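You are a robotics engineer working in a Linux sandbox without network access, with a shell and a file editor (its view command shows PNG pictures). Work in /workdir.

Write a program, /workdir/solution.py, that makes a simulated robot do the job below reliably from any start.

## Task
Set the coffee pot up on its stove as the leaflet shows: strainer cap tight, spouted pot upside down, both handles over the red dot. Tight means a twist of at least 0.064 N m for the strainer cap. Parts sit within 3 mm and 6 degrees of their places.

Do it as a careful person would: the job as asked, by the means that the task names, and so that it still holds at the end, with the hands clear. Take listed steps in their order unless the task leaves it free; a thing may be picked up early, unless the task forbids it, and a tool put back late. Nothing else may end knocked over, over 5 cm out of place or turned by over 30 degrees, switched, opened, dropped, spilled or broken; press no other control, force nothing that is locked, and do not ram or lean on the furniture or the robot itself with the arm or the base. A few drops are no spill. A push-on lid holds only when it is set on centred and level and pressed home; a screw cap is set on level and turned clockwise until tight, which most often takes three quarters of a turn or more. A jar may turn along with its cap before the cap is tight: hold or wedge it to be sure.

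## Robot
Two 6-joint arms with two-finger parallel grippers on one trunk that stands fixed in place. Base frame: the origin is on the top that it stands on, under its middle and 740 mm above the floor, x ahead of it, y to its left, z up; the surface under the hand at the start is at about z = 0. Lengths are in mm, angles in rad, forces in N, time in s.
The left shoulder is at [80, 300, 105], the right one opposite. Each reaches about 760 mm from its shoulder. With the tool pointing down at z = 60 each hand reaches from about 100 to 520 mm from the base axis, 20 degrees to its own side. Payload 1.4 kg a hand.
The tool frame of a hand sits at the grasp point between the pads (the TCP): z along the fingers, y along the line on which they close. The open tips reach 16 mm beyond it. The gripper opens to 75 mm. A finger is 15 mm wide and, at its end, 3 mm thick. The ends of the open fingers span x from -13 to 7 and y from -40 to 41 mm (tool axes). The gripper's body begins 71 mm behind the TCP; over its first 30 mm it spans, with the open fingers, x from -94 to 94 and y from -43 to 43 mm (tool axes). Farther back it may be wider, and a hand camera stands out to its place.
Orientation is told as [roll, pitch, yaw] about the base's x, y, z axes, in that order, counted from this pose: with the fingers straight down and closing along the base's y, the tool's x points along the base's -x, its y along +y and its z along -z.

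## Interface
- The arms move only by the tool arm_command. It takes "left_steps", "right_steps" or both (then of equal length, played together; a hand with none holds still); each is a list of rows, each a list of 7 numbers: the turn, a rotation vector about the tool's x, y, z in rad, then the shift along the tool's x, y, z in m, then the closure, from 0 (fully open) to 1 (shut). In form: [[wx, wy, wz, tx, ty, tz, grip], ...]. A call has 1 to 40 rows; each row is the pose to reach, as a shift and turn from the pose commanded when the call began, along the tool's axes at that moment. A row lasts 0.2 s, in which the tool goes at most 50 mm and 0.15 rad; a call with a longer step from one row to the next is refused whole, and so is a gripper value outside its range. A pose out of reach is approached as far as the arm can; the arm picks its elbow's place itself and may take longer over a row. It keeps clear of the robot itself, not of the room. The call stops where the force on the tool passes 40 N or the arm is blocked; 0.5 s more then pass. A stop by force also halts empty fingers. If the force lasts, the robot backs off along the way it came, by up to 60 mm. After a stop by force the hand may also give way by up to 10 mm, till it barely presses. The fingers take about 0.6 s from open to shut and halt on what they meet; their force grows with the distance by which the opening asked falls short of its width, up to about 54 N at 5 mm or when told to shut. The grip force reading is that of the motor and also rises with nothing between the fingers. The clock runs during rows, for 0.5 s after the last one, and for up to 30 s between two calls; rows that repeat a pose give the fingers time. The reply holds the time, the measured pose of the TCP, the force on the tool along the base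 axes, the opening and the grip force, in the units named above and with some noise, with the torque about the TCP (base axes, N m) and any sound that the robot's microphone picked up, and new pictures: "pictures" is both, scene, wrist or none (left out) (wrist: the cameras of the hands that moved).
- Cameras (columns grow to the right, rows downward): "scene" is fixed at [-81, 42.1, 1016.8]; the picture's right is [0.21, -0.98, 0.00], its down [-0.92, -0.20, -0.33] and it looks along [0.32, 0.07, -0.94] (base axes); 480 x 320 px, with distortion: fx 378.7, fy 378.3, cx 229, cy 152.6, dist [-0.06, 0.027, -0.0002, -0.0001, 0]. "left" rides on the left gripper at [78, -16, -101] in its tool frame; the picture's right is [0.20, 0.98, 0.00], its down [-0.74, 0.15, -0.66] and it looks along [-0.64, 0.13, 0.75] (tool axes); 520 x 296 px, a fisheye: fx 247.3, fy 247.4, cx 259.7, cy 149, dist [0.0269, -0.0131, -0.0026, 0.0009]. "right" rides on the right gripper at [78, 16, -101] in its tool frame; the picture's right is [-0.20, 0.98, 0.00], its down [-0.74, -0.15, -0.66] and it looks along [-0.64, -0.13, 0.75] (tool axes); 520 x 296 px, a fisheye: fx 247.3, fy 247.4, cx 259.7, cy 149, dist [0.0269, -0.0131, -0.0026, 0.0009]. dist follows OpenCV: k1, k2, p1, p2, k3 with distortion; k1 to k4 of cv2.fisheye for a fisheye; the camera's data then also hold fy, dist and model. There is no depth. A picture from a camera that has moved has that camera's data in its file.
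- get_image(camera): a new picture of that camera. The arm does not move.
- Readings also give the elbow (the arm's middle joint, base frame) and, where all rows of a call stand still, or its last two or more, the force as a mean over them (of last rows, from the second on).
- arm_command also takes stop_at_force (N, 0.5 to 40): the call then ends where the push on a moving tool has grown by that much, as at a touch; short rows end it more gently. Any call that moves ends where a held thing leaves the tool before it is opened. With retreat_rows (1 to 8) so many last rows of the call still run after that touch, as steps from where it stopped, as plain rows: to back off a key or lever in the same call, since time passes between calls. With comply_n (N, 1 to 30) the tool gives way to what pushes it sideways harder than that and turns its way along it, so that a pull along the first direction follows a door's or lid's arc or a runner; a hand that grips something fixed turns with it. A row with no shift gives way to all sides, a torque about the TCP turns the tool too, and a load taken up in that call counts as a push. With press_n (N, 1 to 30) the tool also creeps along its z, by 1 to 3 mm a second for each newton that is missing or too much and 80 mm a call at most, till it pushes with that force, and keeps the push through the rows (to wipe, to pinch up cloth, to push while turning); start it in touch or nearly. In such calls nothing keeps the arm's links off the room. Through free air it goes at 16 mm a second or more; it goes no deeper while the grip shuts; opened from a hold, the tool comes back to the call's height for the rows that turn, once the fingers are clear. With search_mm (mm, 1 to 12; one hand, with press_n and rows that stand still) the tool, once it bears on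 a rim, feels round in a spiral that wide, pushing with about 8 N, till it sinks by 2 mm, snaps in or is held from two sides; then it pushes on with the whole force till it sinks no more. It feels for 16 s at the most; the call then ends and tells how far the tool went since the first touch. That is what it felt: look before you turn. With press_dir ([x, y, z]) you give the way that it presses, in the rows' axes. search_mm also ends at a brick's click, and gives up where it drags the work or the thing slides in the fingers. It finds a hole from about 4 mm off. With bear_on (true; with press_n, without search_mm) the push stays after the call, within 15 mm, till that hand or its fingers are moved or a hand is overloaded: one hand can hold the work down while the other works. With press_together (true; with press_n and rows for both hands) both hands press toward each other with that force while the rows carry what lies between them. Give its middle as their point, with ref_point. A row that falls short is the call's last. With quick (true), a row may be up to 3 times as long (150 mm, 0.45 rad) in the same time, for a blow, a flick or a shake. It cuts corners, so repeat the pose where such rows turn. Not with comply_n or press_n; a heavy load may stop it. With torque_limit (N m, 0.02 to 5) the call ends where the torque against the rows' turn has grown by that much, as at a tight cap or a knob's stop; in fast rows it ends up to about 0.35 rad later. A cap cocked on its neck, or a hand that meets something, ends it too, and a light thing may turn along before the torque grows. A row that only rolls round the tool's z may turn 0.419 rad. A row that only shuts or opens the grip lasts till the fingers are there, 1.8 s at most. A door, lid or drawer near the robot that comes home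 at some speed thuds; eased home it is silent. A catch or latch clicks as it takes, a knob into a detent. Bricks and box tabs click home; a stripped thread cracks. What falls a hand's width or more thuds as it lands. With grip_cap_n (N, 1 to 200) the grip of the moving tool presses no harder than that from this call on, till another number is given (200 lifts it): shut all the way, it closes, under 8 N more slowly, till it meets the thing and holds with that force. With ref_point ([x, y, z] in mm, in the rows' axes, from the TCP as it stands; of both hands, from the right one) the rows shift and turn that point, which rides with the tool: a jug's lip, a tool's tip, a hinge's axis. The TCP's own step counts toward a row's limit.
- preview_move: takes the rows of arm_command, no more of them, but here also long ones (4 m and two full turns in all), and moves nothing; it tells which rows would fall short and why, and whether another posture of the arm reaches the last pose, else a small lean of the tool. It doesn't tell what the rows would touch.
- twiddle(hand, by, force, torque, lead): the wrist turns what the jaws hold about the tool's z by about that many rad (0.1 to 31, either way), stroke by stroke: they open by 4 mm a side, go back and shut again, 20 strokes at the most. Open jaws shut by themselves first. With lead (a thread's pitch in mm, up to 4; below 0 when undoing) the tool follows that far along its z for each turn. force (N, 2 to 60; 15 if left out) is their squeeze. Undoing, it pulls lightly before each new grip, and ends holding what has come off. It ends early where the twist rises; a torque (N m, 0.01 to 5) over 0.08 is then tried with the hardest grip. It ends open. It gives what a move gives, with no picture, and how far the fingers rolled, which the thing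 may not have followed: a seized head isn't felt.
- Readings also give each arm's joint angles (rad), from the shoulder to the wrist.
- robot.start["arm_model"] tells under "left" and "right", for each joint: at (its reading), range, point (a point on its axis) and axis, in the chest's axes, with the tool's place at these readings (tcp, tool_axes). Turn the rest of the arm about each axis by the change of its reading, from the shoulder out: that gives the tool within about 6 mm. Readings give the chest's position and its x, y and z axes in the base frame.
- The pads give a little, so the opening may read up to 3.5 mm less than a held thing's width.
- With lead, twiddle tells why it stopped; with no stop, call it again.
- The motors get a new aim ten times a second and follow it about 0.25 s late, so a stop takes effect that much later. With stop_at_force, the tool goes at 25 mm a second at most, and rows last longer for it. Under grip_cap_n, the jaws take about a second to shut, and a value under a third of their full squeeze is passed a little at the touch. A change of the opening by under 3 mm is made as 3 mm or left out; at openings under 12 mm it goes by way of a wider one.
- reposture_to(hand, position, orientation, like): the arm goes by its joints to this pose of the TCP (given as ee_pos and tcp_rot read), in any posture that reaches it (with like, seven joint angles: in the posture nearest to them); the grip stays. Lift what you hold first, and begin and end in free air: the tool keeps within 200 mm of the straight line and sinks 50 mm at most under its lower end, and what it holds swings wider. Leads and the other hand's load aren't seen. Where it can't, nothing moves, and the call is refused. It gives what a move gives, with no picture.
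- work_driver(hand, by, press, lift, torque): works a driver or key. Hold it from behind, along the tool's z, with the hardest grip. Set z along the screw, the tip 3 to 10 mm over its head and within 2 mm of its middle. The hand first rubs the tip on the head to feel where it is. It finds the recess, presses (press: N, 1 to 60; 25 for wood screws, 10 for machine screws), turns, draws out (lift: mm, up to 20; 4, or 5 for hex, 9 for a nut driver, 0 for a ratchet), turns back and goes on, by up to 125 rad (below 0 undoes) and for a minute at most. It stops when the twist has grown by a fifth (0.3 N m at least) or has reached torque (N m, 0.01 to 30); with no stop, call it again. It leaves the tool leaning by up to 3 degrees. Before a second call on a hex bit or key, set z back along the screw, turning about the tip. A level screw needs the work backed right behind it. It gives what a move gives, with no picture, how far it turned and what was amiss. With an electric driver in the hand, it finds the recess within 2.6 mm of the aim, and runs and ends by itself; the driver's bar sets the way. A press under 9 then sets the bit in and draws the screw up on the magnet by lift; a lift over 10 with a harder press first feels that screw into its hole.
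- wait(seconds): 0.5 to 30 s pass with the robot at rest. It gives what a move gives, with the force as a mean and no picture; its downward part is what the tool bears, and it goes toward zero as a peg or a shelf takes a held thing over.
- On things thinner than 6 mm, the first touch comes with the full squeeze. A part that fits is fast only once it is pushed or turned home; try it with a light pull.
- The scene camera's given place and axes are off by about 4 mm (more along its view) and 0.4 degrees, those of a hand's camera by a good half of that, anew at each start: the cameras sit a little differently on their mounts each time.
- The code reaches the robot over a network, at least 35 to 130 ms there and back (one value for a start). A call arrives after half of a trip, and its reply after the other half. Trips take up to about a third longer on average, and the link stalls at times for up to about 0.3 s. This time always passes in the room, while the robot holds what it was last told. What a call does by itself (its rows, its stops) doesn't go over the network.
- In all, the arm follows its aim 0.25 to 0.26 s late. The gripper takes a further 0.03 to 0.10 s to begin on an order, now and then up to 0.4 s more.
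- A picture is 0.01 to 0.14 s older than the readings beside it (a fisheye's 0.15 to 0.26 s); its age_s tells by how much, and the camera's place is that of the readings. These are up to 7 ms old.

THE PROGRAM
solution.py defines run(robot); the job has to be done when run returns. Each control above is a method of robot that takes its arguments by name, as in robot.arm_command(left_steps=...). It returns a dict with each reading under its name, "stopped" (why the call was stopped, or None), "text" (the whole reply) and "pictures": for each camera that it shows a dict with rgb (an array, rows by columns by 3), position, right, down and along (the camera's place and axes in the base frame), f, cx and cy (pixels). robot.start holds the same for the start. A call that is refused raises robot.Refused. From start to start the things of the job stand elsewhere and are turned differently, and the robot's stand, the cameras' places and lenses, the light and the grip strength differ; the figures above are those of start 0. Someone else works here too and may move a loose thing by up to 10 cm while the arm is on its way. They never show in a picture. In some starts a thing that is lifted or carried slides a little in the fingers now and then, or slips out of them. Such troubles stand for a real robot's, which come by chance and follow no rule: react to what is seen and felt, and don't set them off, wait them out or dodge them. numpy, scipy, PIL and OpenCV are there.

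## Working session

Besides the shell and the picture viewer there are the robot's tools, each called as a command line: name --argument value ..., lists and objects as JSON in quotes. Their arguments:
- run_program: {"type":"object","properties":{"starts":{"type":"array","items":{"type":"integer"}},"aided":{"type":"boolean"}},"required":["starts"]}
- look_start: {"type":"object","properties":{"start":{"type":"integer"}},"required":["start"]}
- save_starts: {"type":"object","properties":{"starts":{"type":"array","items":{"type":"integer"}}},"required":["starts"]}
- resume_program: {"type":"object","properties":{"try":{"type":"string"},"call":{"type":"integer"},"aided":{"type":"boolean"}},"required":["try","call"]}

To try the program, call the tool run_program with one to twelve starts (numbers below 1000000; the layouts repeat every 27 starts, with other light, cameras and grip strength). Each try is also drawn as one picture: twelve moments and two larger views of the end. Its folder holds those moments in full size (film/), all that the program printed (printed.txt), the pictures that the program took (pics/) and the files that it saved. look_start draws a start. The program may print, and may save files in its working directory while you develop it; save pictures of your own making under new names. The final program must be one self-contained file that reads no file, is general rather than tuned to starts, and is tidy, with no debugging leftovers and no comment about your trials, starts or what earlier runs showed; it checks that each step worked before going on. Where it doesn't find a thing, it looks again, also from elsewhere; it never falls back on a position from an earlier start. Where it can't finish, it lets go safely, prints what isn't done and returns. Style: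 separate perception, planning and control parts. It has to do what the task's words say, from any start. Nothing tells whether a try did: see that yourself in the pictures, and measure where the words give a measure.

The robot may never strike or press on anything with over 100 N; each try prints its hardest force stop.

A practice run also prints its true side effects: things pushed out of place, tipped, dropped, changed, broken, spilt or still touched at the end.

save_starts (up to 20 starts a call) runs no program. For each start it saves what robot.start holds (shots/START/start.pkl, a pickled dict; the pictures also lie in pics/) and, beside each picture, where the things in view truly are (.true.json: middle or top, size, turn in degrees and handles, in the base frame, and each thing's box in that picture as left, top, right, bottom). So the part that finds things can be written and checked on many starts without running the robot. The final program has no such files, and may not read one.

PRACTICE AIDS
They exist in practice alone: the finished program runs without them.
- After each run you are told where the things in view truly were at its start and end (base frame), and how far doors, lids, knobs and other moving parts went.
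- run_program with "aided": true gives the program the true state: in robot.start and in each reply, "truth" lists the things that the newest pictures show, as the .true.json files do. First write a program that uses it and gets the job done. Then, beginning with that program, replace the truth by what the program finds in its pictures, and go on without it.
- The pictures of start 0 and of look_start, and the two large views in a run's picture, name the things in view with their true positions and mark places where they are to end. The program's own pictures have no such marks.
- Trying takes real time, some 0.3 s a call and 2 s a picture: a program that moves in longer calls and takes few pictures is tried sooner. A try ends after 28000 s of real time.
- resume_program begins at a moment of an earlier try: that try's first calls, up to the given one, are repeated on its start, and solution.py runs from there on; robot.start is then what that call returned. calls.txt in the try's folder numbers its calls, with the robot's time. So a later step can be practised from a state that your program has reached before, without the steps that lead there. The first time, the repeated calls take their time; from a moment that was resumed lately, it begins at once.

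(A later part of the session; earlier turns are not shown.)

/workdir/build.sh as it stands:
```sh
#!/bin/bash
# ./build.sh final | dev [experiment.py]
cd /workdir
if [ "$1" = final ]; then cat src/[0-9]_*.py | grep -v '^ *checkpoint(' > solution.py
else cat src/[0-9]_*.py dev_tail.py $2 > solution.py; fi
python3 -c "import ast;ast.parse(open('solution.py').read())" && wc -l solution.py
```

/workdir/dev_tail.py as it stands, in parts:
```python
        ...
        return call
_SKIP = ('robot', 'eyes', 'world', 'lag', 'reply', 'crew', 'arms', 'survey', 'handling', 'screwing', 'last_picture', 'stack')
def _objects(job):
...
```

```bash
cd /workdir && head -330 src/8_job.py
```

```text
# ======================================================================================
# The job: finding everything
# ======================================================================================

class Survey:
    """Finds the things and sees each from close by, which also shows the arms' errors."""

    def __init__(self, crew):
        self.crew, self.eyes, self.world = crew, crew.eyes, crew.world
        self.search, self.strictness = Search(self.eyes), 1.0
        self.mottle = {}
        self.calibrated = set()

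    def scan_scene(self, pictures=None):
        pictures = pictures or self.crew.robot.get_image(camera="scene")["pictures"]
        picture = self.eyes.prepare("scene", pictures["scene"])
        if self.eyes.leaflet is None:
            self.eyes.find_leaflet(picture)
        self.search.note(picture)
        self.eyes.scan(picture, TABLE_AREA, 8, self.strictness)

    def scan_spot(self, spot):
        """Searches round a spot of the table with the camera of a hand."""
        for hand in hands_near(spot):
            if self.crew.face(hand, spot, 25, distances=(190, 250, 140)):
                self.crew.look(hand)
                self.search.note(self.crew.last_picture)
                self.eyes.scan(self.crew.last_picture, (*(spot[:2] - 220), *(spot[:2] + 220)), 15, self.strictness)
                return

    def searches(self):
        """Searches from one place after another, and pauses after each."""
        for swing in (0.5, 1.2):
            for hand in HANDS:
                self.crew.park(hand, swing)
            self.scan_scene()
            yield
            self.scan_scene()
            yield
        for _ in range(12):
            self.scan_spot(self.search.next_spot())
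            yield

    def calibrate(self, hand):
        """Looks at the stove from several sides."""
        if hand not in self.calibrated and "stove" in self.eyes.confirmed:
            self.calibrated.add(hand)
            for turn in (0, 1.2, -1.2):
                self.crew.view(hand, "stove", turn, 35)

    def sightings(self, name):
        """Looks at a thing from one side after another. Yields its pose whenever it is seen."""
        for hand in hands_near(self.world.pose_of(name)[:3, 3]):
            self.calibrate(hand)
            for turn in (-0.4, 0.8, -1.2):
                if self.crew.view(hand, name, turn, 35 if name == "stove" else 25):
                    yield self.world.pose_of(name)

    def confirm(self, name):
        """Sees a find twice in the same pose, or gives it up."""
        last, mottles = None, []
        for place in self.sightings(name):
            if name in CANS and self.world.is_loose(name) and is_upright(place):
                mottles.append(self.eyes.unevenness(self.crew.last_picture, name))
                self.mottle[name] = np.mean(mottles[-2:])
            if last is not None and is_alike(last, place, 20, 0.4):
                self.eyes.confirmed.add(name)
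                self.eyes.fallen -= {name} if is_upright(place) else set()
                return
            last = place
        self.eyes.forget(name)

    def tell_cans_apart(self):
        are_standing = all(self.world.is_loose(name) and name not in self.eyes.fallen for name in CANS)
        if are_standing and self.mottle["pot"] > self.mottle["boiler"]:
            places = [self.world.pose_of(name) for name in CANS]
            for name, place in zip(CANS, places[::-1]):
                self.world.put(name, None, place, on_table(3, 0.25))
            self.mottle = dict(zip(CANS, sorted(self.mottle.values(), reverse=True)))

    def confirm_finds(self):
        """Sees to the stove first, by which the hands' cameras are set right."""
        finds = [name for name in self.world.things() if name not in self.eyes.confirmed]
        for name in sorted(finds, key=lambda name: (name != "stove", hands_near(self.world.pose_of(name)[:3, 3]))):
            if name in self.world.things():
                self.confirm(name)

    def complete(self):
        """Goes on until every thing is confirmed. After a search in vain, it accepts fainter signs."""
        searches = self.searches()
        while len(self.eyes.confirmed) < len(THINGS):
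            if next(searches, True):
                self.strictness, self.eyes.mistakes = max(self.strictness - 0.15, 0.55), []
                missing = ", ".join(name for name in THINGS if name not in self.eyes.confirmed)
                raise Trouble(f"could not find the {missing}")
            self.confirm_finds()
        self.search, self.strictness, self.eyes.mistakes = Search(self.eyes), 1.0, []
        self.tell_cans_apart()
        for hand in HANDS:
            self.calibrate(hand)


# ======================================================================================
# The job: handling the parts
# ======================================================================================

# How a part may move as it is gripped, and afterwards, along and about the tool's axes.
AT_THE_GRIP = np.array([0.4, 1.3, 0.3, 0.008, 0.005, 0.02])
IN_THE_FINGERS = np.array([0.15, 0.05, 0.15, 0.001, 0.004, 0.002])
RETRY_OFFSETS = [(0, 0), (0, 0), (1.3, 0), (-1.3, 0), (0, 1.3), (0, -1.3)]

# The boiler's handle nearly outweighs it: let go with the handle up, it would rock over the posts.
HANDLE_DIP = radians(2)


def descent(entry):
    """The heights of a part on its way down: close together where it may catch, the last under its seat."""
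    last = -1.5
    heights = [height for height in (entry - 5, entry - 11) if height > last + 3]
    return heights + list(np.linspace(entry - 11, last, int(max(entry - 11, 0) / 13) + 2)[1:])


class Handling:
    """Picks parts up, and sets them on the stove or on the table."""

    def __init__(self, crew, stack):
        self.crew, self.eyes, self.world, self.stack = crew, crew.eyes, crew.world, stack

    def is_holding(self, hand):
        name = self.world.held_by(hand)
        return name is not None and self.crew.arms[hand].opening > PARTS[name].width - 5

    def check_hold(self, hand):
        if not self.is_holding(hand):
            raise Trouble(f"the {self.world.held_by(hand)} is no longer in the fingers")

    def expect(self, hand, name):
        if not self.crew.sees(hand, name):
            raise Missing(name)

    def bring(self, name, setbacks):
        """Takes a part to its seat, or to a spot from which it can be taken there."""
        seat = self.stack.seat_of(name)
        transfer, is_direct = plan_transfer(TransferPlanner, self.eyes, name, setbacks, seat)
        turn = pose(rotation=rot_z(yaw_of(inverse(seat) @ transfer.goal)) @ rot_y(HANDLE_DIP * (name == "boiler")))
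        is_seated, is_near = self.stack.is_seated(name), norm(self.stack.miss_of(name)[:3, 3]) < 10
        self.take(name, transfer)
        if is_direct and is_near:
            self.seat(name, transfer.hand, turn, 2.5 if is_seated else min(PARTS[name].entry, 11) + 3)
            return
        self.lift(name, transfer.hand)
        checkpoint(self, name + " held", transfer=transfer, turn=turn)
        if is_direct:
            self.put_on(name, transfer.hand, turn)
        else:
            self.put_down(name, transfer.hand, transfer.goal)

    def stand_aside(self, name, setbacks):
        """Stands a part on a free spot of the table or, if it has fallen, turns it toward that."""
        transfer, _ = plan_transfer(AsidePlanner, self.eyes, name, setbacks)
        self.take(name, transfer)
        self.lift(name, transfer.hand)
        checkpoint(self, name + " held", transfer=transfer)
        self.put_down(name, transfer.hand, transfer.goal)

    # --- picking up

    def take(self, name, transfer):
        self.crew.park(other_hand(transfer.hand))
        if transfer.opening < FULL_OPENING:
            self.crew.arms[transfer.hand].set_opening(transfer.opening)
        self.reach_for(name, transfer.hand, transfer.hold)
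        self.grip(name, transfer.hand)

    def reach_for(self, name, hand, hold):
        """Brings the open fingers round a part, looking on the way."""
        arm, planned = self.crew.arms[hand], self.world.pose_of(name)

        def grasp():
            return level(self.world.pose_of(name)) @ hold

        def check():
            self.expect(hand, name)
            if not is_alike(planned, self.world.pose_of(name), 15, 0.35):
                raise Trouble(f"the {name} has been moved")

        top = max(solid.outline()[:, 2].max() for rider in self.world.with_riders(name)
                  for solid in self.eyes.solids_of(rider))
        just_above = top - carry(grasp(), OPEN_FINGERS[:, :3])[:, 2].min() + 15
        self.crew.travel(hand, backed_off(grasp(), TransferPlanner.HOVER), look=True)
        check()
        arm.go(backed_off(grasp(), just_above), CARRYING, look=True)
        check()
        arm.go(grasp(), look=True)
        check()
        self.home_in(hand, grasp, name)

    def home_in(self, hand, target, name):
        arm = self.crew.arms[hand]
        for tolerance in (1.3, 1.5, 1.8, 2.2):
            if norm(arm.tool[:3, 3] - target()[:3, 3]) > tolerance:
                arm.go(target(), look=True)
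                self.crew.look(hand, name)

    def grip(self, name, hand):
        arm, width = self.crew.arms[hand], PARTS[name].width
        self.world.hand_over(name, hand)
        arm.set_opening(width + 6, 2)
        arm.set_opening(width - 10, 4, pictures="wrist")
        self.world.loosen(name, AT_THE_GRIP)
        if abs(arm.opening - width) > 4.5:
            raise Trouble(f"the fingers did not close on the {name}")
        self.crew.look(hand, name)

    def lift(self, name, hand):
        """Lifts a part clear. One that slides in the fingers is put down again, for a better hold."""
        arm, place, gripped = self.crew.arms[hand], self.world.pose_of(name), self.world.value[name]
        is_on_stove = norm(self.stack.miss_of(name)[:2, 3]) < 30
        height = PARTS[name].entry + 10 - self.stack.miss_of(name)[2, 3] if is_on_stove else TransferPlanner.LIFT
        arm.go(raised(arm.tool, height), look=True)
        self.check_hold(hand)
        self.world.loosen(name, 2 * IN_THE_FINGERS)
        is_seen = name in self.crew.look(hand, name)
        has_slid = not is_seen or norm((self.world.value[name] - gripped)[:3, 3]) > GRIP_DEPTH[name] / 2
        if has_slid and name not in self.eyes.fallen:
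            if not is_on_stove:
                self.put_down(name, hand, level(place))
            raise Trouble(f"the {name} has slid in the fingers")

    # --- putting on the stove

    def tool_for(self, name, turn, height):
        """The pose of the tool that holds a part over its seat."""
        return raised(self.stack.seat_of(name), height) @ turn @ inverse(self.world.value[name])

    def look_at_work(self, name, hand):
        """Looks at a held part and its seat, which may have moved unless it is the basket. Returns what was seen."""
        self.check_hold(hand)
        return self.crew.look(hand, name, *{PARTS[name].base} - {"basket"})

    def hover(self, name, hand, turn):
        """Brings a part over its seat, so high that it stays clear even if it has slid, and looks."""
        space, entry = self.crew.space(hand), PARTS[name].entry
        tools = [self.tool_for(name, turn, entry + room) for room in np.linspace(min(GRIP_DEPTH[name] + 6, 30), 14, 5)]
        self.crew.travel(hand, next((tool for tool in tools if space.clearance(tool) > 3), tools[-1]), look=True)
        self.world.loosen(name, 2 * IN_THE_FINGERS)
        seen = self.look_at_work(name, hand)
        if name not in seen:
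            raise Trouble(f"the {name} cannot be made out in the fingers")
        if not seen & set(self.world.with_riders("stove")):
            raise Missing("stove")

    def put_on(self, name, hand, turn):
        self.hover(name, hand, turn)
        if norm(self.stack.miss_of(name)[:2, 3]) > 15:
            self.hover(name, hand, turn)
        self.crew.arms[hand].go(self.tool_for(name, turn, PARTS[name].entry + 8), look=True)
        self.look_at_work(name, hand)
        self.seat(name, hand, turn, PARTS[name].entry + 3)

    def seat(self, name, hand, turn, height):
        """Centres a held part at a height, lowers it, and lets go; tries again where it catches."""
        for count, offset in enumerate(RETRY_OFFSETS, 1):
            aim = turn @ pose((*offset, 0))
            self.align(name, hand, aim, height)
            above = self.crew.arms[hand].tool
            # A cap that has caught the thread would take the basket with it, so it is never carried off.
            if self.lower(name, hand, aim, height) or (name == "cap" and count == len(RETRY_OFFSETS)):
                self.leave_on_stove(name, hand)
                return
            self.back_out(name, hand, above)
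        raise Trouble(f"the {name} does not go onto its seat")

    def align(self, name, hand, aim, height):
        """Holds a part at a height over its seat, and corrects until it is centred."""
        for attempt in range(7):
            self.crew.arms[hand].go(self.tool_for(name, aim, height), is_free=height > PARTS[name].entry, look=True)
            self.look_at_work(name, hand)
            miss = inverse(aim) @ self.stack.miss_of(name)
            if norm(miss[:2, 3]) < 0.6 + 0.15 * attempt and abs(yaw_of(miss)) < 0.015 and miss[2, 3] < height + 2.5:
                return

    def lower(self, name, hand, aim, start):
        """Lowers a part onto its seat in steps. Tells whether it got there."""
        for height in descent(min(start, PARTS[name].entry)):
            self.crew.arms[hand].go(self.tool_for(name, aim, height), is_free=False, look=True)
            self.world.loosen(name, IN_THE_FINGERS)
            self.stack.nudge()
            self.look_at_work(name, hand)
            miss = self.stack.miss_of(name)
            if miss[2, 3] > max(height, 0) + 4 or (height > 0 and self.stack.is_boiler_upset()):
                return False
        handle_dip = -miss[2, 0]
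        return miss[2, 3] < PARTS[name].guided and (name != "boiler" or handle_dip > HANDLE_DIP / 4)

    def back_out(self, name, hand, above):
        """Goes up again by the way it came, and checks that the boiler still stands."""
        self.crew.arms[hand].go(above, is_free=False, look=True)
        self.stack.nudge(4)
        self.look_at_work(name, hand)
        self.stack.settle()
        if self.stack.is_boiler_upset():
            raise Trouble("the boiler has been pushed off its seat")

    def leave_on_stove(self, name, hand):
        self.world.hand_over(name, PARTS[name].base)
        self.stack.nudge()
        self.let_go(name, hand)
        self.world.loosen(name, spread_of(1.0, 3, 0.04, 0.02))
        self.stack.settle(name)
        self.expect(hand, name)

    # --- putting down

    def put_down(self, name, hand, place):
        arm = self.crew.arms[hand]
        self.crew.travel(hand, raised(place, TransferPlanner.LIFT) @ inverse(self.world.value[name]), look=True)
        self.check_hold(hand)
        self.world.loosen(name, 2 * IN_THE_FINGERS)
        self.crew.look(hand, name)
        for height in (16, 7, -2):
            target = raised(place, height) @ inverse(self.world.value[name])
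            arm.go(target, is_free=False)
            if arm.tool[2, 3] > target[2, 3] + 5:
                break
        self.drop_from_mind(name, 3)
        self.let_go(name, hand)
        if name in self.eyes.fallen or not is_upright(place):
            self.eyes.lose(name)
        else:
```

```bash
cd /workdir && tail -n +331 src/8_job.py; cat e11.py
```

```text
            self.expect(hand, name)

    def drop_from_mind(self, name, doubt):
        """Takes a part to rest on the table, under where it was last."""
        place = self.world.pose_of(name)
        rest = resting(name, level(place)[:3, :3])
        self.world.put(name, None, pose(middle_of(name, place) * (1, 1, 0)) @ rest, on_table(doubt, 0.03 * doubt))

    def let_go(self, name, hand):
        """Opens the fingers and rises clear of the part. From a part that had fallen, they draw back first."""
        arm = self.crew.arms[hand]
        arm.set_opening(PARTS[name].width + 6, 4)
        arm.set_opening(FULL_OPENING, 2)
        if name in self.eyes.fallen:
            arm.go(backed_off(arm.tool, 45))
        self.rise(hand)

    def rise(self, hand):
        """Goes straight up, as far as the arm can, until the fingers are over all that is near them."""
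        arm, space = self.crew.arms[hand], self.crew.space(hand)
        tops = [solid.outline()[:, 2].max() for name in self.world.things() if name not in self.world.with_riders(hand)
                for solid in self.eyes.solids_of(name) if norm(solid.frame[:2, 3] - arm.tool[:2, 3]) < 70]
        heights = np.linspace(max(max(tops, default=0) + 12 - space.lowest_point(arm.tool), 5), 0, 8)
        height = next((height for height in heights if space.joints(raised(arm.tool, height)) is not None), 0)
        arm.go(raised(arm.tool, height), look=True)


# ======================================================================================
# The job: screwing the cap down
# ======================================================================================

THREAD_ANGLE = 2 * pi * THREAD_LENGTH / THREAD_PITCH
LONG_STEP, SHORT_STEP, LAST_BIT = 0.3, 0.08, 0.22
TIGHT = 0.1


class Screwing:
    """Turns the cap in strokes. Pressing down keeps basket and boiler from turning along.

    Long strokes with a light press run the cap down the thread. Under the full press the fingers
    creep down the cap toward the basket, so it is drawn tight in a short stroke from a fresh grip,
    until the twist stands TIGHT (N m) above what the free thread and the joints' friction gave.
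    """

    def __init__(self, handling):
        self.handling, self.crew, self.world, self.stack = handling, handling.crew, handling.world, handling.stack
        self.turned = 0.0
        self.free_twists = [0.06]

    def hold(self, stroke, angle):
        """The pose of the tool round the cap, at an angle from the stroke's start."""
        return pose(self.world.pose_of("cap")[:3, 3] + (0, 0, 0.7)) @ hold_on("cap", stroke.start - angle, stroke.lean)

    def tighten(self, setbacks):
        stroke = plan_stroke(self.crew.eyes, self.crew.nearest_hand("cap"), setbacks)
        hand, arm = stroke.hand, self.crew.arms[stroke.hand]
        self.turned = THREAD_ANGLE * self.stack.cap_sunk / THREAD_LENGTH
        self.crew.park(other_hand(hand))
        self.crew.travel(hand, raised(self.hold(stroke, 0), 25), look=True)
        self.look(hand)
        arm.go(self.hold(stroke, 0), look=True)
        for _ in range(int(1.5 * THREAD_ANGLE / stroke.span) + 7):
            self.look(hand)
            self.grip(stroke)
            angle = self.run_down(stroke) if self.turned < THREAD_ANGLE - LAST_BIT - 0.1 else self.draw_tight(stroke)
            self.release(stroke)
            if self.stack.is_cap_tight:
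                break
            arm.follow([self.hold(stroke, back) for back in np.linspace(angle, 0, 16)], CARRYING, look=True)
        self.handling.rise(hand)
        self.world.loosen("cap", spread_of(0, 2, 0, 0))
        self.look(hand)
        if not self.stack.is_cap_tight:
            raise Trouble("the cap does not come tight")

    def look(self, hand):
        """Checks the count of the turns against how far the cap is seen to have sunk."""
        self.handling.expect(hand, "cap")
        gap = self.stack.miss_of("cap")[2, 3]
        if abs(gap) > 1.4:
            self.stack.is_cap_tight = self.stack.is_cap_tight and gap < 0
            self.stack.cap_sunk = np.clip(self.stack.cap_sunk - gap, 0, THREAD_LENGTH)
            self.turned = THREAD_ANGLE * self.stack.cap_sunk / THREAD_LENGTH

    def grip(self, stroke):
        arm, width = self.crew.arms[stroke.hand], PARTS["cap"].width
        self.handling.home_in(stroke.hand, partial(self.hold, stroke, 0), "cap")
        arm.set_opening(width + 6, 2)
        arm.set_opening(width - 10, 4)
        if abs(arm.opening - width) > 4.5:
            raise Trouble("the fingers did not close on the cap")

    def release(self, stroke):
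        self.crew.arms[stroke.hand].relax()
        self.crew.arms[stroke.hand].set_opening(FULL_OPENING, 4)
        self.world.loosen("cap", spread_of(0.1, 0.6, 0.002, 0))
        self.world.loosen("boiler", spread_of(0.8, 0.1, 0.004, 0.05))

    def run_down(self, stroke):
        """One stroke along the free thread. Returns its angle."""
        span = min(stroke.span, THREAD_ANGLE - LAST_BIT - self.turned)
        steps = self.turn(stroke, np.linspace(0, span, int(span / LONG_STEP) + 2), LIGHT_PRESS)
        self.free_twists += [twist for angle, twist in steps if angle < SHORTEST_STROKE]
        return span

    def draw_tight(self, stroke):
        """One short stroke past the thread's end, at which the twist has to be high. Returns its angle."""
        angles, twists = zip(*self.turn(stroke, np.arange(0, SHORTEST_STROKE, SHORT_STEP), FULL_PRESS))
        # Half a turn beyond the thread's end, the basket can only have turned along with a tight cap.
        self.stack.is_cap_tight = (np.mean(twists[-3:]) > np.median(self.free_twists) + TIGHT
                                   or self.turned > THREAD_ANGLE + pi)
        return angles[-1]

    def turn(self, stroke, angles, push):
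        """Turns the gripped cap from angle to angle. Yields each with the twist there."""
        arm, axis = self.crew.arms[stroke.hand], pose(self.world.pose_of("cap")[:3, 3])
        gripped = inverse(axis) @ arm.tool
        for start, end in zip(angles, angles[1:]):
            twist = arm.press_along([axis @ upright(z=-THREAD_PITCH * angle / (2 * pi), yaw=-angle) @ gripped
                                     for angle in np.linspace(start, end, 2 + int((end - start) / 0.07))], push)
            self.count(end - start)
            yield end, twist

    def count(self, angle):
        self.turned += angle
        sunk = THREAD_LENGTH * min(self.turned / THREAD_ANGLE, 1)
        self.world.value["cap"][2, 3] -= sunk - self.stack.cap_sunk
        self.stack.cap_sunk = sunk


# ======================================================================================
# The job: its steps
# ======================================================================================

ATTEMPTS = 8

Step = namedtuple("Step", "words is_done do")


class Job:
    def __init__(self, robot):
        self.crew = Crew(robot)
        self.world, self.eyes, self.stack = self.crew.world, self.crew.eyes, Stack(self.crew.world)
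        self.survey, self.handling = Survey(self.crew), Handling(self.crew, self.stack)
        self.screwing = Screwing(self.handling)
        self.setbacks = 0
        self.straight = set()

    def place(self, name):
        """Brings a part until it is in place; the handles have to be the truer the fewer tries it took."""
        for degrees in (3, 3, 4, 4.5):
            if self.stack.is_in_place(name, degrees):
                return
            self.straight.discard(name)
            self.handling.bring(name, self.setbacks)
        if not self.stack.is_in_place(name, 5):
            raise Trouble(f"the {name} does not sit in its place")

    def is_cap_on(self):
        return self.stack.is_on("cap") and (self.stack.cap_sunk > 1 or self.stack.is_seated("cap"))

    def place_cap(self):
        self.stack.cap_sunk, self.stack.is_cap_tight = 0.0, False
        self.place("cap")

    def tighten_cap(self):
        self.straight.clear()
        self.screwing.tighten(self.setbacks)

    def straighten(self, name):
        """Looks at a can until it is clear where its handle points, and puts it right if it is off."""
        nearest = self.crew.nearest_hand(name)
        self.world.loosen(name, spread_of(0, 0, 0, 0.04))
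        for hand, turn in itertools.product((nearest, other_hand(nearest)), (0, 0.8, -0.8)):
            if self.crew.view(hand, name, turn, 20) and self.world.doubt(name, "stove")[5, 5] < radians(0.6) ** 2:
                self.place(name)
                self.straight.add(name)
                return
        raise Missing(name)

    def finish(self):
        """Straightens the pot. If the boiler has gone astray under it, the pot comes off again."""
        self.straighten("pot")
        if (self.stack.off_axis() > 2.9 or self.stack.off_dot("boiler") > radians(5.3)) and self.setbacks < 2:
            self.handling.stand_aside("pot", self.setbacks)
            self.straight.clear()

    def toppled(self):
        return [name for name in PARTS if self.world.is_loose(name) and not is_upright(self.world.pose_of(name))]

    def right_toppled(self):
        name = self.toppled()[0]
        self.eyes.fallen.add(name)
        self.handling.stand_aside(name, self.setbacks // 2)

    def steps(self):
        def placing(words, name):
            return Step(words, partial(self.stack.is_seated, name), partial(self.place, name))

        return [Step("every part upright", lambda: not self.toppled(), self.right_toppled),
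                placing("the burner in its ring", "burner"),
                placing("the boiler on the posts", "boiler"),
                placing("the basket in the boiler", "basket"),
                Step("the cap on the basket", self.is_cap_on, self.place_cap),
                Step("the cap tight", lambda: self.stack.is_cap_tight, self.tighten_cap),
                Step("the boiler's handle over the dot", lambda: "boiler" in self.straight, partial(self.straighten, "boiler")),
                placing("the pot on top", "pot"),
                Step("the pot's handle over the dot", lambda: "pot" in self.straight, self.finish)]

    def open_steps(self):
        return [step for step in self.steps() if not step.is_done()]

    def free_hands(self):
        """Puts down what a hand holds, and brings both hands up from the things."""
        for hand, arm in self.crew.arms.items():
            name = self.world.held_by(hand)
            if name and self.handling.is_holding(hand):
                self.handling.rise(hand)
                self.handling.put_down(name, hand, spot_for_held(self.eyes, hand))
            elif name:
                self.handling.drop_from_mind(name, 40)
                self.eyes.lose(name)
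            if arm.closure > 0:
                arm.relax()
                arm.set_opening(FULL_OPENING, 4)
            if self.crew.space(hand).clearance(arm.tool) < ROUTE_MARGIN + 3:
                self.handling.rise(hand)

    def work(self):
        """Does the first step that is open, again and again. After a setback it first frees the
        hands and finds what is lost."""
        attempts = Counter()
        while self.open_steps() and max(attempts.values(), default=0) < ATTEMPTS:
            words = "looking"
            try:
                self.free_hands()
                self.survey.complete()
                for step in self.open_steps()[:1]:
                    words, self.setbacks = step.words, attempts[step.words]
                    checkpoint(self, words)
                    attempts[words] += 1
                    step.do()
                self.stack.settle()
            except Trouble as trouble:
                print("Setback:", trouble)
                attempts["looking"] += words == "looking"
                if isinstance(trouble, Missing) and self.world.parent.get(trouble.name) not in HANDS:
                    self.eyes.lose(trouble.name)

    def run(self):
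        self.survey.scan_scene(self.crew.robot.start["pictures"])
        self.work()
        if self.open_steps():
            print("Not done:", "; ".join(step.words for step in self.open_steps()))
        try:
            self.free_hands()
            for hand in HANDS:
                self.crew.park(hand)
        except Trouble as trouble:
            print("The hands may not be clear:", trouble)


def run(robot):
    Job(robot).run()
def _check(job,label):
    r=job.crew.robot.get_image(camera='scene'); T=dict(_truth(t) for t in r['truth'] if 'foot_top_z' in t)
    bad=[n for n in T if n in job.world.things() and T[n][4]<10 and norm(job.world.pose_of(n)[:2,3]-T[n][:2])>25]
    _print(label,'#%d'%_S['n'],'WRONG %s'%bad if bad else 'ok',end='; ')
def experiment(robot):
    job=Job(robot); crew,world,eyes=job.crew,job.world,job.eyes
    rnd=np.random.default_rng(int(abs(robot.start['left_ee_pos'][0])*10))
    job.survey.scan_scene(robot.start['pictures'])
    for k in range(3):
        try: job.survey.complete(); break
        except Trouble as x: _print('survey:',x,end='; ')
    _check(job,'survey')
    for name in ('basket','boiler'):
      try:
        p=TransferPlanner(eyes,name,0,FULL_OPENING); picks=p.options(level(world.pose_of(name)),p.in_the_open)
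        if not picks: continue
        hand,k,lean=max(picks,key=picks.get); arm=crew.arms[hand]
        job.handling.take(name,Transfer(0,hand,hold_on(name,TURNS[k],lean),None,75))
        pol=to_polar(hand,arm.tool)
        for h in np.arange(rnd.uniform(70,130),20,-10):
            t=from_polar(hand,pol+(0,0,h,0,rnd.uniform(0.3,0.6),0))
            if crew.space(hand).clearance(t)>5: break
        arm.go(raised(arm.tool,25)); arm.go(t,CARRYING); arm.set_opening(75,2); eyes.opening[hand]=0
        _print(name,'dropped #%d'%_S['n'],end=' ')
      except Trouble as x:
        _print(name,'setup trouble',x,end='; '); continue
      for k in range(7):
        try:
            job.free_hands(); job.survey.complete()
            _print('[%.0f/%s]'%(np.degrees(tilt_of(world.pose_of(name))),'%.0f'%_S['truth'][name][4] if name in _S['truth'] else '?'),end='')
            if not job.toppled(): _print(' UP #%d'%_S['n'],end='; '); break
            checkpoint(job,'right'); job.setbacks=k; job.right_toppled()
        except Trouble as x:
            _print('(%s)'%str(x)[:32],end='')
            if isinstance(x,Missing) and world.parent.get(x.name) not in HANDS: eyes.lose(x.name)
      else: _print(' FAILED',end='; '); break
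```

```bash
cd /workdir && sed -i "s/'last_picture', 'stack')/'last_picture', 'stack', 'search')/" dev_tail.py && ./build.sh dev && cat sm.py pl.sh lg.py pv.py
```

```text
2758 solution.py
# summary of runs: python3 sm.py first [last]
import sys,glob,re,os
a=int(sys.argv[1]); b=int(sys.argv[2]) if len(sys.argv)>2 else 9999
for d in sorted(glob.glob('/workdir/runs/*_start*'),key=lambda d:int(d.split('/')[-1].split('_')[0])):
    n=int(d.split('/')[-1].split('_')[0])
    if not a<=n<=b: continue
    t=open(d+('/log.txt' if os.path.exists(d+'/log.txt') else '/printed.txt')).read().splitlines()
    print('==',d.split('/')[-1],'layout',int(d.split('start')[-1])%27,t[-1] if t else '')
    last=None;k=0
    for l in t:
        if re.search('TROUBLE|STOP/SOUND|REFUSED|Traceback|Error|Not done|may not|FINAL',l):
            key=re.sub(r'#\d+','',l)
            if key!=last and (k<10 or 'FINAL' in l): print('   ',l[:190]); k+=1
            last=key
    print('    ',' '.join(l.replace('checkpoint ','').replace(' held','').replace(' lean ',':').replace(' merit ','/') for l in t if ' held ' in l and 'checkpoint' in l))
#!/bin/bash
# pl.sh RUN_START from to : print log lines
r=${1%%_*}; s=${1##*_}; d=$(printf "/workdir/runs/%03d_start%s" $r $s); f=$d/log.txt; [ -f $f ] || f=$d/printed.txt
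awk -v a=$2 -v b=$3 '{ if ($1 ~ /^#/) n=substr($1,2)+0; if (n>=a && n<=b && NF) print }' $f | sed 's/look_at_work/law/; s/  */ /g' | cut -c1-${4:-170}
from lib import *
import glob,sys
def folder(run):
    a=str(run).split('_'); return glob.glob('/workdir/runs/%03d_start%s'%(int(a[0]),a[1] if len(a)>1 else '*'))[0]
def load(run):
    d=folder(run); L=pickle.load(open(d+'/log.pkl','rb'))
    for e in L:
        for c,p in e.get('pics',{}).items(): p['rgb']=cv2.imdecode(np.frombuffer(p['rgb'],np.uint8),1)
    return L
def calls(L): return {e['n']:e for e in L if 'reply' in e}
def looks(L): return {e['n']:e for e in L if e['call']=='look'}
def truth(e):
    out={}
    for t in e['reply'].get('truth') or []:
        n=t['name'].split()[-1]; out[n]=np.r_[tpose(n,t)[:2],t['foot_top_z'],t['yaw'],t['tilt']]
    return out
def rebuild(L,n,which='after'):
    k=looks(L)[n]; w=World(); w.__dict__.update({a:(dict(b) if isinstance(b,dict) else b.copy()) for a,b in k['before'].items()})
    if which=='after': w.__dict__.update({a:dict(b) for a,b in k['after'].items()})
    e=Eyes(w); e.opening=dict(k['opening']); e.leaflet=k['leaflet']; h=k['hand']
    return w,e,h,e.prepare(h,calls(L)[n]['pics'][h])
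def draw(L,n,scale=1,over=True):
    c=calls(L)[n]; im=cv2.resize(list(c['pics'].values())[0]['rgb'][...,::-1],None,fx=scale,fy=scale,interpolation=cv2.INTER_CUBIC).copy()
    if n in looks(L) and over:
        w,e,h,p=rebuild(L,n)
        for name in w.things():
            g=w.relative(name,(h,'camera'))[0]; o=e.outline_of(name,p,g)
            for u in p.pixels(carry(g,o.points)): cv2.circle(im,tuple(int(x) for x in ((u+.5)*scale-.5)*8),8 if scale>1 else 5,(0,255,0),-1,cv2.LINE_AA,3)
    cv2.putText(im,str(n),(40,20),0,.6,(255,0,255),2); return im
def state(run,n):
    """world, eyes, stack at a checkpoint"""
    L=pickle.load(open(folder(run)+'/log.pkl','rb')); e=[e for e in L if e['call']=='checkpoint' and e['n']==n][-1]
    w=World(); w.__dict__.update(e['state']['world']); ey=Eyes(w); ey.__dict__.update(e['state']['eyes']); ey.fixtures=[Solid(*f) for f in e['fixtures']]
    ey.fixtures[:len(MAST)+len(ARM_STANDS)]=MAST+ARM_STANDS
    st=Stack(w); st.__dict__.update(e['state']['stack']); return w,ey,st,e['more']
if __name__=='__main__':
    L=load(sys.argv[1]); ns=[int(x) for x in sys.argv[2].split(',')]; sc=float(sys.argv[3]) if len(sys.argv)>3 else 1
    for n in ns: print(n,{k:v.round(0).tolist() for k,v in truth(calls(L)[n]).items() if k!='leaflet'} if len(sys.argv)>4 else '')
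    cv2.imwrite('v/a.png',grid([draw(L,n,sc) for n in ns],3 if sc<=1 else 2))
import sys,glob,cv2,numpy as np
from vis import grid
run=sys.argv[1].split('_'); d='runs/%03d_start%s/pics/'%(int(run[0]),run[1]); a,b=int(sys.argv[2]),int(sys.argv[3])
fs=[f for f in sorted(glob.glob(d+'*.png')) if a<=int(f.split('/')[-1].split('_')[0])<=b and (len(sys.argv)>4 or 'scene' not in f)][:15]
ims=[]
for f in fs:
    im=cv2.resize(cv2.imread(f),(520,296)); cv2.putText(im,f.split('/')[-1][:-4],(40,20),0,.6,(255,0,255),2); ims.append(im)
cv2.imwrite('v/a.png',grid(ims,3))
```

run_program --starts '[39,40,48,49,50,51,52,53,54,55,56,57]' --aided true

```text
start 39: the program ran to its end; ended at 604 s after 229 calls; force stops 0; side effects: none; picture: runs/039_start39/film.png
truly, at the start (base frame, mm): spirit stove middle [163.0, 63.0, 34.0], turned 154.0 degrees; brass burner middle [337.0, -97.0, 12.0], turned -64.0 degrees; water boiler middle [368.0, 142.0, 30.0], turned -55.0 degrees; coffee basket middle [178.0, 202.0, 34.0], turned -18.0 degrees; spouted pot middle [206.0, -178.0, 30.0], turned 90.0 degrees; strainer cap middle [325.0, 323.0, 6.0], turned 2.0 degrees; leaflet middle [609.0, 115.0, 133.0], turned -87.0 degrees
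truly, at the end (base frame, mm): spirit stove middle [163.0, 63.0, 34.0], turned 154.0 degrees; brass burner middle [182.0, 53.0, 28.0], turned -91.0 degrees; water boiler middle [155.0, 69.0, 86.0], turned 152.0 degrees; coffee basket middle [181.0, 54.0, 100.0], turned -88.0 degrees; spouted pot middle [169.0, 60.0, 149.0], turned 154.0 degrees
END [] 1 troubles

start 40: the program ran to its end; ended at 694 s after 268 calls; force stops 0; side effects: none; picture: runs/039_start40/film.png
truly, at the start (base frame, mm): spirit stove middle [311.0, 189.0, 34.0], turned 75.0 degrees; brass burner middle [379.0, 50.0, 12.0], turned -51.0 degrees; water boiler middle [129.0, 467.0, 30.0], turned 166.0 degrees; coffee basket middle [277.0, 350.0, 34.0], turned 89.0 degrees; spouted pot middle [283.0, -92.0, 30.0], turned 47.0 degrees; strainer cap middle [7.0, 172.0, 6.0], turned -43.0 degrees; leaflet middle [573.0, 175.0, 133.0], turned -88.0 degrees
truly, at the end (base frame, mm): spirit stove middle [311.0, 189.0, 34.0], turned 75.0 degrees; brass burner middle [306.0, 168.0, 28.0], turned -157.0 degrees; water boiler middle [313.0, 197.0, 86.0], turned 75.0 degrees; coffee basket middle [304.0, 168.0, 100.0], turned 46.0 degrees; spouted pot middle [308.0, 182.0, 149.0], turned 75.0 degrees; leaflet middle [573.0, 175.0, 133.0], turned -88.0 degrees
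END [] 3 troubles

start 48: the program ran to its end; ended at 740 s after 284 calls; force stops 1, the hardest at 40 N; side effects: none; picture: runs/039_start48/film.png
truly, at the start (base frame, mm): spirit stove middle [174.0, 70.0, 34.0], turned 7.0 degrees; brass burner middle [308.0, 139.0, 12.0], turned 14.0 degrees; water boiler middle [420.0, 357.0, 30.0], turned -6.0 degrees; coffee basket middle [307.0, 222.0, 34.0], turned -133.0 degrees; spouted pot middle [365.0, -109.0, 30.0], turned 96.0 degrees; strainer cap middle [155.0, 299.0, 6.0], turned 63.0 degrees; leaflet middle [580.0, 65.0, 133.0], turned -98.0 degrees
truly, at the end (base frame, mm): spirit stove middle [174.0, 70.0, 34.0], turned 7.0 degrees; brass burner middle [152.0, 68.0, 28.0], turned 1.0 degrees; water boiler middle [181.0, 71.0, 86.0], turned 8.0 degrees; coffee basket middle [151.0, 67.0, 100.0], turned -126.0 degrees; spouted pot middle [136.0, 68.0, 149.0], turned 175.0 degrees
END [] 3 troubles

start 49: the program ran to its end; ended at 811 s after 299 calls; force stops 0; side effects: none; picture: runs/039_start49/film.png
truly, at the start (base frame, mm): spirit stove middle [283.0, 166.0, 34.0], turned -79.0 degrees; brass burner middle [356.0, 358.0, 12.0], turned 90.0 degrees; water boiler middle [407.0, 488.0, 30.0], turned -42.0 degrees; coffee basket middle [576.0, 269.0, 34.0], turned 84.0 degrees; spouted pot middle [166.0, 41.0, 30.0], turned 96.0 degrees; strainer cap middle [444.0, 205.0, 6.0], turned 29.0 degrees; leaflet middle [546.0, -90.0, 133.0], turned -140.0 degrees
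truly, at the end (base frame, mm): spirit stove middle [283.0, 166.0, 34.0], turned -79.0 degrees; brass burner middle [280.0, 188.0, 28.0], turned 10.0 degrees; water boiler middle [284.0, 158.0, 86.0], turned -78.0 degrees; coffee basket middle [278.0, 188.0, 100.0], turned 34.0 degrees; spouted pot middle [281.0, 174.0, 149.0], turned -79.0 degrees
END [] 2 troubles

start 50: the program ran to its end; ended at 604 s after 229 calls; force stops 0; side effects: none; picture: runs/039_start50/film.png
truly, at the start (base frame, mm): spirit stove middle [265.0, -71.0, 34.0], turned 160.0 degrees; brass burner middle [393.0, -172.0, 12.0], turned 92.0 degrees; water boiler middle [261.0, 246.0, 30.0], turned 58.0 degrees; coffee basket middle [152.0, 78.0, 34.0], turned 176.0 degrees; spouted pot middle [206.0, -217.0, 30.0], turned 15.0 degrees; strainer cap middle [288.0, 395.0, 6.0], turned -48.0 degrees; leaflet middle [529.0, 119.0, 133.0], turned -97.0 degrees
truly, at the end (base frame, mm): spirit stove middle [265.0, -71.0, 34.0], turned 160.0 degrees; brass burner middle [285.0, -78.0, 28.0], turned 72.0 degrees; water boiler middle [257.0, -66.0, 86.0], turned 157.0 degrees; coffee basket middle [284.0, -78.0, 100.0], turned 104.0 degrees; spouted pot middle [271.0, -73.0, 149.0], turned 160.0 degrees; leaflet middle [529.0, 119.0, 133.0], turned -97.0 degrees
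END [] 0 troubles

start 51: the program ran to its end; ended at 830 s after 309 calls; force stops 0; side effects: none; picture: runs/039_start51/film.png
truly, at the start (base frame, mm): spirit stove middle [248.0, 26.0, 34.0], turned -15.0 degrees; brass burner middle [408.0, -47.0, 12.0], turned 136.0 degrees; water boiler middle [320.0, 370.0, 30.0], turned 83.0 degrees; coffee basket middle [306.0, 169.0, 34.0], turned -101.0 degrees; spouted pot middle [175.0, -185.0, 30.0], turned 31.0 degrees; strainer cap middle [447.0, 203.0, 6.0], turned 93.0 degrees; leaflet middle [580.0, -69.0, 133.0], turned -89.0 degrees
truly, at the end (base frame, mm): spirit stove middle [249.0, 26.0, 34.0], turned -15.0 degrees; brass burner middle [227.0, 32.0, 28.0], turned -149.0 degrees; water boiler middle [255.0, 24.0, 86.0], turned -15.0 degrees; coffee basket middle [226.0, 32.0, 100.0], turned -162.0 degrees; spouted pot middle [240.0, 28.0, 149.0], turned -15.0 degrees
END [] 2 troubles

start 52: the program ran to its end; ended at 637 s after 249 calls; force stops 0; side effects: none; picture: runs/039_start52/film.png
truly, at the start (base frame, mm): spirit stove middle [218.0, 178.0, 34.0], turned -176.0 degrees; brass burner middle [77.0, 84.0, 12.0], turned -173.0 degrees; water boiler middle [382.0, 74.0, 30.0], turned -37.0 degrees; coffee basket middle [326.0, 417.0, 34.0], turned 11.0 degrees; spouted pot middle [325.0, -93.0, 30.0], turned 113.0 degrees; strainer cap middle [300.0, 552.0, 6.0], turned -79.0 degrees; leaflet middle [571.0, 21.0, 133.0], turned -87.0 degrees
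truly, at the end (base frame, mm): spirit stove middle [218.0, 177.0, 34.0], turned -177.0 degrees; brass burner middle [239.0, 178.0, 28.0], turned -23.0 degrees; water boiler middle [209.0, 177.0, 86.0], turned -177.0 degrees; coffee basket middle [239.0, 178.0, 100.0], turned -35.0 degrees; spouted pot middle [224.0, 178.0, 149.0], turned -177.0 degrees
END [] 1 troubles

start 53: the program ran to its end; ended at 695 s after 264 calls; force stops 1, the hardest at 40 N; side effects: none; picture: runs/039_start53/film.png
truly, at the start (base frame, mm): spirit stove middle [181.0, 5.0, 34.0], turned -157.0 degrees; brass burner middle [338.0, -4.0, 12.0], turned 36.0 degrees; water boiler middle [262.0, 167.0, 30.0], turned 33.0 degrees; coffee basket middle [308.0, -159.0, 34.0], turned 118.0 degrees; spouted pot middle [217.0, -384.0, 30.0], turned 78.0 degrees; strainer cap middle [299.0, 330.0, 6.0], turned 154.0 degrees; leaflet middle [554.0, -151.0, 133.0], turned -79.0 degrees
truly, at the end (base frame, mm): spirit stove middle [182.0, 5.0, 34.0], turned -157.0 degrees; brass burner middle [201.0, 13.0, 28.0], turned 126.0 degrees; water boiler middle [174.0, 1.0, 86.0], turned -157.0 degrees; coffee basket middle [202.0, 13.0, 100.0], turned 180.0 degrees; spouted pot middle [188.0, 8.0, 149.0], turned -157.0 degrees; strainer cap middle [202.0, 13.0, 130.0], turned 58.0 degrees; leaflet middle [554.0, -151.0, 133.0], turned -79.0 degrees
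END [] 2 troubles

start 54: the program ran to its end; ended at 604 s after 237 calls; force stops 0; side effects: none; picture: runs/039_start54/film.png
truly, at the start (base frame, mm): spirit stove middle [192.0, 37.0, 34.0], turned -153.0 degrees; brass burner middle [121.0, -139.0, 12.0], turned -110.0 degrees; water boiler middle [306.0, 482.0, 30.0], turned 114.0 degrees; coffee basket middle [293.0, 298.0, 34.0], turned 109.0 degrees; spouted pot middle [334.0, -28.0, 30.0], turned 87.0 degrees; strainer cap middle [400.0, 223.0, 6.0], turned 168.0 degrees; leaflet middle [624.0, 47.0, 133.0], turned -81.0 degrees
truly, at the end (base frame, mm): spirit stove middle [210.0, 118.0, 34.0], turned -145.0 degrees; brass burner middle [228.0, 130.0, 28.0], turned -15.0 degrees; water boiler middle [204.0, 112.0, 86.0], turned -144.0 degrees; coffee basket middle [228.0, 129.0, 100.0], turned 64.0 degrees; spouted pot middle [216.0, 121.0, 149.0], turned -145.0 degrees
END [] 0 troubles

start 55: the program ran to its end; ended at 543 s after 211 calls; force stops 0; side effects: none; picture: runs/039_start55/film.png
truly, at the start (base frame, mm): spirit stove middle [143.0, 92.0, 34.0], turned 98.0 degrees; brass burner middle [341.0, -121.0, 12.0], turned -50.0 degrees; water boiler middle [291.0, 65.0, 30.0], turned 70.0 degrees; coffee basket middle [266.0, 242.0, 34.0], turned 114.0 degrees; spouted pot middle [171.0, -64.0, 30.0], turned 165.0 degrees; strainer cap middle [442.0, 293.0, 6.0], turned -19.0 degrees; leaflet middle [612.0, 154.0, 133.0], turned -87.0 degrees
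truly, at the end (base frame, mm): spirit stove middle [143.0, 92.0, 34.0], turned 98.0 degrees; brass burner middle [145.0, 72.0, 28.0], turned -42.0 degrees; water boiler middle [143.0, 101.0, 86.0], turned 96.0 degrees; coffee basket middle [147.0, 71.0, 100.0], turned 40.0 degrees; spouted pot middle [145.0, 85.0, 149.0], turned 98.0 degrees
END [] 0 troubles

start 56: the program ran to its end; ended at 682 s after 270 calls; force stops 0; side effects: none; picture: runs/039_start56/film.png
truly, at the start (base frame, mm): spirit stove middle [200.0, -3.0, 34.0], turned -29.0 degrees; brass burner middle [382.0, 7.0, 12.0], turned 130.0 degrees; water boiler middle [265.0, 200.0, 30.0], turned 175.0 degrees; coffee basket middle [434.0, 244.0, 34.0], turned -159.0 degrees; spouted pot middle [361.0, -299.0, 30.0], turned -157.0 degrees; strainer cap middle [309.0, 412.0, 6.0], turned -91.0 degrees; leaflet middle [606.0, 40.0, 133.0], turned -89.0 degrees
truly, at the end (base frame, mm): spirit stove middle [200.0, -3.0, 34.0], turned -29.0 degrees; brass burner middle [182.0, 8.0, 28.0], turned -79.0 degrees; water boiler middle [207.0, -7.0, 86.0], turned -29.0 degrees; coffee basket middle [180.0, 8.0, 100.0], turned 164.0 degrees; spouted pot middle [193.0, 2.0, 149.0], turned -29.0 degrees; strainer cap middle [180.0, 8.0, 130.0], turned 166.0 degrees
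END [] 1 troubles

start 57: the program ran to its end; ended at 812 s after 297 calls; force stops 0; side effects: none; picture: runs/039_start57/film.png
truly, at the start (base frame, mm): spirit stove middle [357.0, 209.0, 34.0], turned -119.0 degrees; brass burner middle [321.0, -8.0, 12.0], turned -66.0 degrees; water boiler middle [120.0, 145.0, 30.0], turned -69.0 degrees; coffee basket middle [196.0, 342.0, 34.0], turned -144.0 degrees; spouted pot middle [262.0, -189.0, 30.0], turned -119.0 degrees; strainer cap middle [346.0, 411.0, 6.0], turned 28.0 degrees; leaflet middle [569.0, 206.0, 133.0], turned -88.0 degrees
truly, at the end (base frame, mm): spirit stove middle [357.0, 209.0, 34.0], turned -119.0 degrees; brass burner middle [367.0, 227.0, 28.0], turned -95.0 degrees; water boiler middle [353.0, 203.0, 86.0], turned -122.0 degrees; coffee basket middle [368.0, 228.0, 100.0], turned 144.0 degrees; spouted pot middle [361.0, 215.0, 149.0], turned -119.0 degrees; leaflet middle [569.0, 206.0, 133.0], turned -88.0 degrees
END [] 4 troubles
```

```bash
cd /workdir && python3 sm.py 39
```

```text
== 039_start54 layout 0 END []
    FINAL bur 0.5/16/y0/t0 boi 1.0/56/y1/t0 bas 1.4/66/y-0/t0 cap 1.4/124/y-0/t0 pot 1.0/119/y0/t0 calls 236
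     #36 burner left:0.38/34 #58 boiler left:0.12/34 #74 basket left:0.25/31 #94 cap left:0.12/33 #201 pot left:0.38/27
== 039_start50 layout 23 END []
    FINAL bur 0.4/16/y-0/t0 boi 0.9/56/y-3/t0 bas 1.3/66/y-0/t0 cap 1.3/124/y0/t0 pot 0.7/119/y0/t0 calls 228
     #32 burner right:0.38/34 #56 boiler left:0.25/30 #72 basket right:0.38/30 #91 cap left:0.38/30 #197 pot right:0.25/32 #212 pot left:0.38/29
== 039_start51 layout 24 END []
    #45 TROUBLE ('could not find the pot',) complete<work<run<run<run<<module>
    #88 STOP/SOUND stopped in row 6 (left hand): the held thing left the tool; the commanded pose is now the measured one [] hover<put_on<bring
    #88 TROUBLE ('the left arm was stopped: stopped in row 6 (left hand): the held thing left the tool; the commanded pose is now the measured one',) play<follow<_follow<travel<hover<put_on
    FINAL bur 1.3/16/y-0/t0 boi 2.2/56/y0/t0 bas 2.3/66/y-0/t0 cap 2.3/124/y0/t0 pot 2.2/119/y0/t0 calls 308
     #66 burner right:0.38/34 #87 boiler left:0.25/32 #102 boiler left:-0.80/29 #121 boiler left:0.25/38 #135 basket left:0.38/30 #155 cap left:0.38/30 #280 pot right:0.12/32 #295 pot left:0.38/30
== 039_start55 layout 1 END []
    FINAL bur 1.6/16/y-0/t0 boi 0.5/56/y-2/t0 bas 1.0/66/y-0/t0 cap 1.0/124/y0/t0 pot 1.0/119/y0/t0 calls 210
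     #33 burner left:0.38/34 #54 boiler left:0.12/33 #68 basket left:0.38/30 #91 cap left:0.38/30 #196 pot left:0.38/30
== 039_start56 layout 2 END []
    #76 STOP/SOUND stopped in row 4 (left hand): the held thing left the tool; the commanded pose is now the measured one [] grip<take<bring
    #76 TROUBLE ('the left arm was stopped: stopped in row 4 (left hand): the held thing left the tool; the commanded pose is now the measured one',) play<set_opening<grip<take<bring<place
    FINAL bur 1.0/16/y-0/t0 boi 0.5/56/y0/t0 bas 1.3/66/y-0/t0 cap 1.3/124/y-0/t0 pot 1.8/119/y0/t0 calls 269
     #34 burner right:0.38/34 #56 boiler left:0.12/34 #91 basket left:0.25/38 #115 cap left:0.12/34 #257 pot right:0.52/25
== 039_start49 layout 22 END []
    #42 TROUBLE ('could not find the pot',) complete<work<run<run<run<<module>
    #66 STOP/SOUND stopped in row 16 (right hand): the arm was blocked (forearm on something outside); the commanded pose is now the measured one [] scan_spot<searches<complete
    #66 TROUBLE ('the right arm was stopped: stopped in row 16 (right hand): the arm was blocked (forearm on something outside); the commanded pose is now the measured one',) play<follow<_follow
    FINAL bur 1.4/16/y0/t0 boi 1.2/56/y1/t0 bas 1.3/66/y0/t0 cap 1.3/124/y0/t0 pot 1.3/119/y0/t0 calls 298
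     #90 burner left:0.38/34 #110 boiler left:0.12/32 #127 basket left:0.38/30 #148 cap left:0.25/32 #269 pot left:0.12/31 #284 pot left:0.25/30
== 039_start53 layout 26 END []
    #88 STOP/SOUND stopped in row 3 (right hand): the force on the tool passed its limit at 40 N (the readings are from after the stop); the commanded pose is now the measured one [] lift<bring<
    #88 TROUBLE ('the right arm was stopped: stopped in row 3 (right hand): the force on the tool passed its limit at 40 N (the readings are from after the stop); the commanded pose is now the m
    #242 TROUBLE ('the pot has been moved',) check<reach_for<take<bring<place<work
    FINAL bur 0.9/16/y-0/t0 boi 0.7/56/y0/t0 bas 0.5/66/y-0/t0 cap 0.5/124/y-0/t0 pot 0.5/119/y0/t0 calls 263
     #50 burner right:0.38/34 #69 boiler left:0.12/32 #104 basket right:0.52/35 #125 cap left:0.25/32 #249 pot right:0.52/34
== 039_start48 layout 21 END []
    #69 STOP/SOUND stopped in row 4 (left hand): the force on the tool passed its limit at 40 N (the readings are from after the stop); the commanded pose is now the measured one [] grip<take<br
    #69 TROUBLE ('the left arm was stopped: stopped in row 4 (left hand): the force on the tool passed its limit at 40 N (the readings are from after the stop); the commanded pose is now the mea
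    #110 TROUBLE ('the boiler has been pushed off its seat',) back_out<seat<put_on<bring<place<place_cap
    #262 TROUBLE ('the pot has been moved',) check<reach_for<take<bring<place<work
    FINAL bur 0.9/16/y-0/t0 boi 1.5/56/y1/t0 bas 1.7/66/y-0/t0 cap 1.7/124/y-0/t0 pot 2.3/119/y168/t0 calls 283
     #34 burner left:0.38/34 #53 boiler left:0.12/34 #84 basket left:0.25/37 #103 cap left:-0.30/20 #144 cap left:0.12/37 #270 pot left:0.52/33
== 039_start52 layout 25 END []
    #34 STOP/SOUND stopped in row 5 (left hand): the held thing left the tool; the commanded pose is now the measured one [] hover<put_on<bring
    #34 TROUBLE ('the left arm was stopped: stopped in row 5 (left hand): the held thing left the tool; the commanded pose is now the measured one',) play<follow<_follow<travel<hover<put_on
    FINAL bur 0.5/16/y0/t0 boi 0.7/56/y0/t0 bas 0.5/66/y0/t0 cap 0.5/124/y0/t0 pot 1.2/119/y0/t0 calls 248
     #33 burner left:0.38/29 #49 burner left:0.38/37 #73 boiler left:0.12/26 #88 basket left:0.38/29 #107 cap left:0.25/31 #235 pot left:0.38/29
== 039_start57 layout 3 END []
    #53 STOP/SOUND stopped in row 6 (left hand): the held thing left the tool; the commanded pose is now the measured one [] hover<put_on<bring
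    #53 TROUBLE ('the left arm was stopped: stopped in row 6 (left hand): the held thing left the tool; the commanded pose is now the measured one',) play<follow<_follow<travel<hover<put_on
    #63 TROUBLE ('the boiler is not where it was',) __init__<expect<check<reach_for<take<stand_aside
    #73 TROUBLE ('the boiler has been moved',) check<reach_for<take<stand_aside<right_toppled<work
    #75 TROUBLE ('the boiler is not where it was',) __init__<expect<check<reach_for<take<stand_aside
    FINAL bur 0.9/16/y0/t0 boi 1.6/56/y-3/t0 bas 0.6/66/y-0/t0 cap 0.6/124/y0/t0 pot 0.6/119/y0/t0 calls 296
     #31 burner left:0.38/34 #52 boiler left:0.25/27 #88 boiler right:-1.00/23 #107 boiler left:0.00/36 #123 basket left:0.38/28 #144 cap left:0.25/32 #255 pot right:0.12/29 #270 pot left:0.38/27
== 039_start39 layout 12 END []
    #197 STOP/SOUND stopped in row 6 (left hand): the held thing left the tool; the commanded pose is now the measured one [] hover<put_on<bring
    #197 TROUBLE ('the left arm was stopped: stopped in row 6 (left hand): the held thing left the tool; the commanded pose is now the measured one',) play<follow<_follow<travel<hover<put_on
    FINAL bur 0.7/16/y0/t0 boi 1.6/56/y-2/t0 bas 1.4/66/y0/t0 cap 1.4/124/y0/t0 pot 0.3/119/y0/t0 calls 228
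     #33 burner left:0.38/34 #52 boiler left:0.00/31 #67 basket left:0.25/30 #87 cap left:0.12/33 #196 pot left:0.38/30 #215 pot left:0.38/33
== 039_start40 layout 13 END []
    #63 TROUBLE ('the boiler has been moved',) check<reach_for<take<bring<place<work
    #70 STOP/SOUND stopped in row 6 (left hand): the held thing left the tool; the commanded pose is now the measured one [] hover<put_on<bring
    #70 TROUBLE ('the left arm was stopped: stopped in row 6 (left hand): the held thing left the tool; the commanded pose is now the measured one',) play<follow<_follow<travel<hover<put_on
    #90 TROUBLE ('the boiler has slid in the fingers',) lift<bring<place<work<run<run
    FINAL bur 0.6/16/y0/t0 boi 0.3/56/y0/t0 bas 1.5/66/y-0/t0 cap 1.5/124/y0/t0 pot 1.2/119/y0/t0 calls 267
     #49 burner left:0.38/34 #69 boiler left:0.12/39 #97 boiler left:0.25/46 #113 basket left:0.38/30 #133 cap left:-0.15/27 #254 pot left:0.52/26
```

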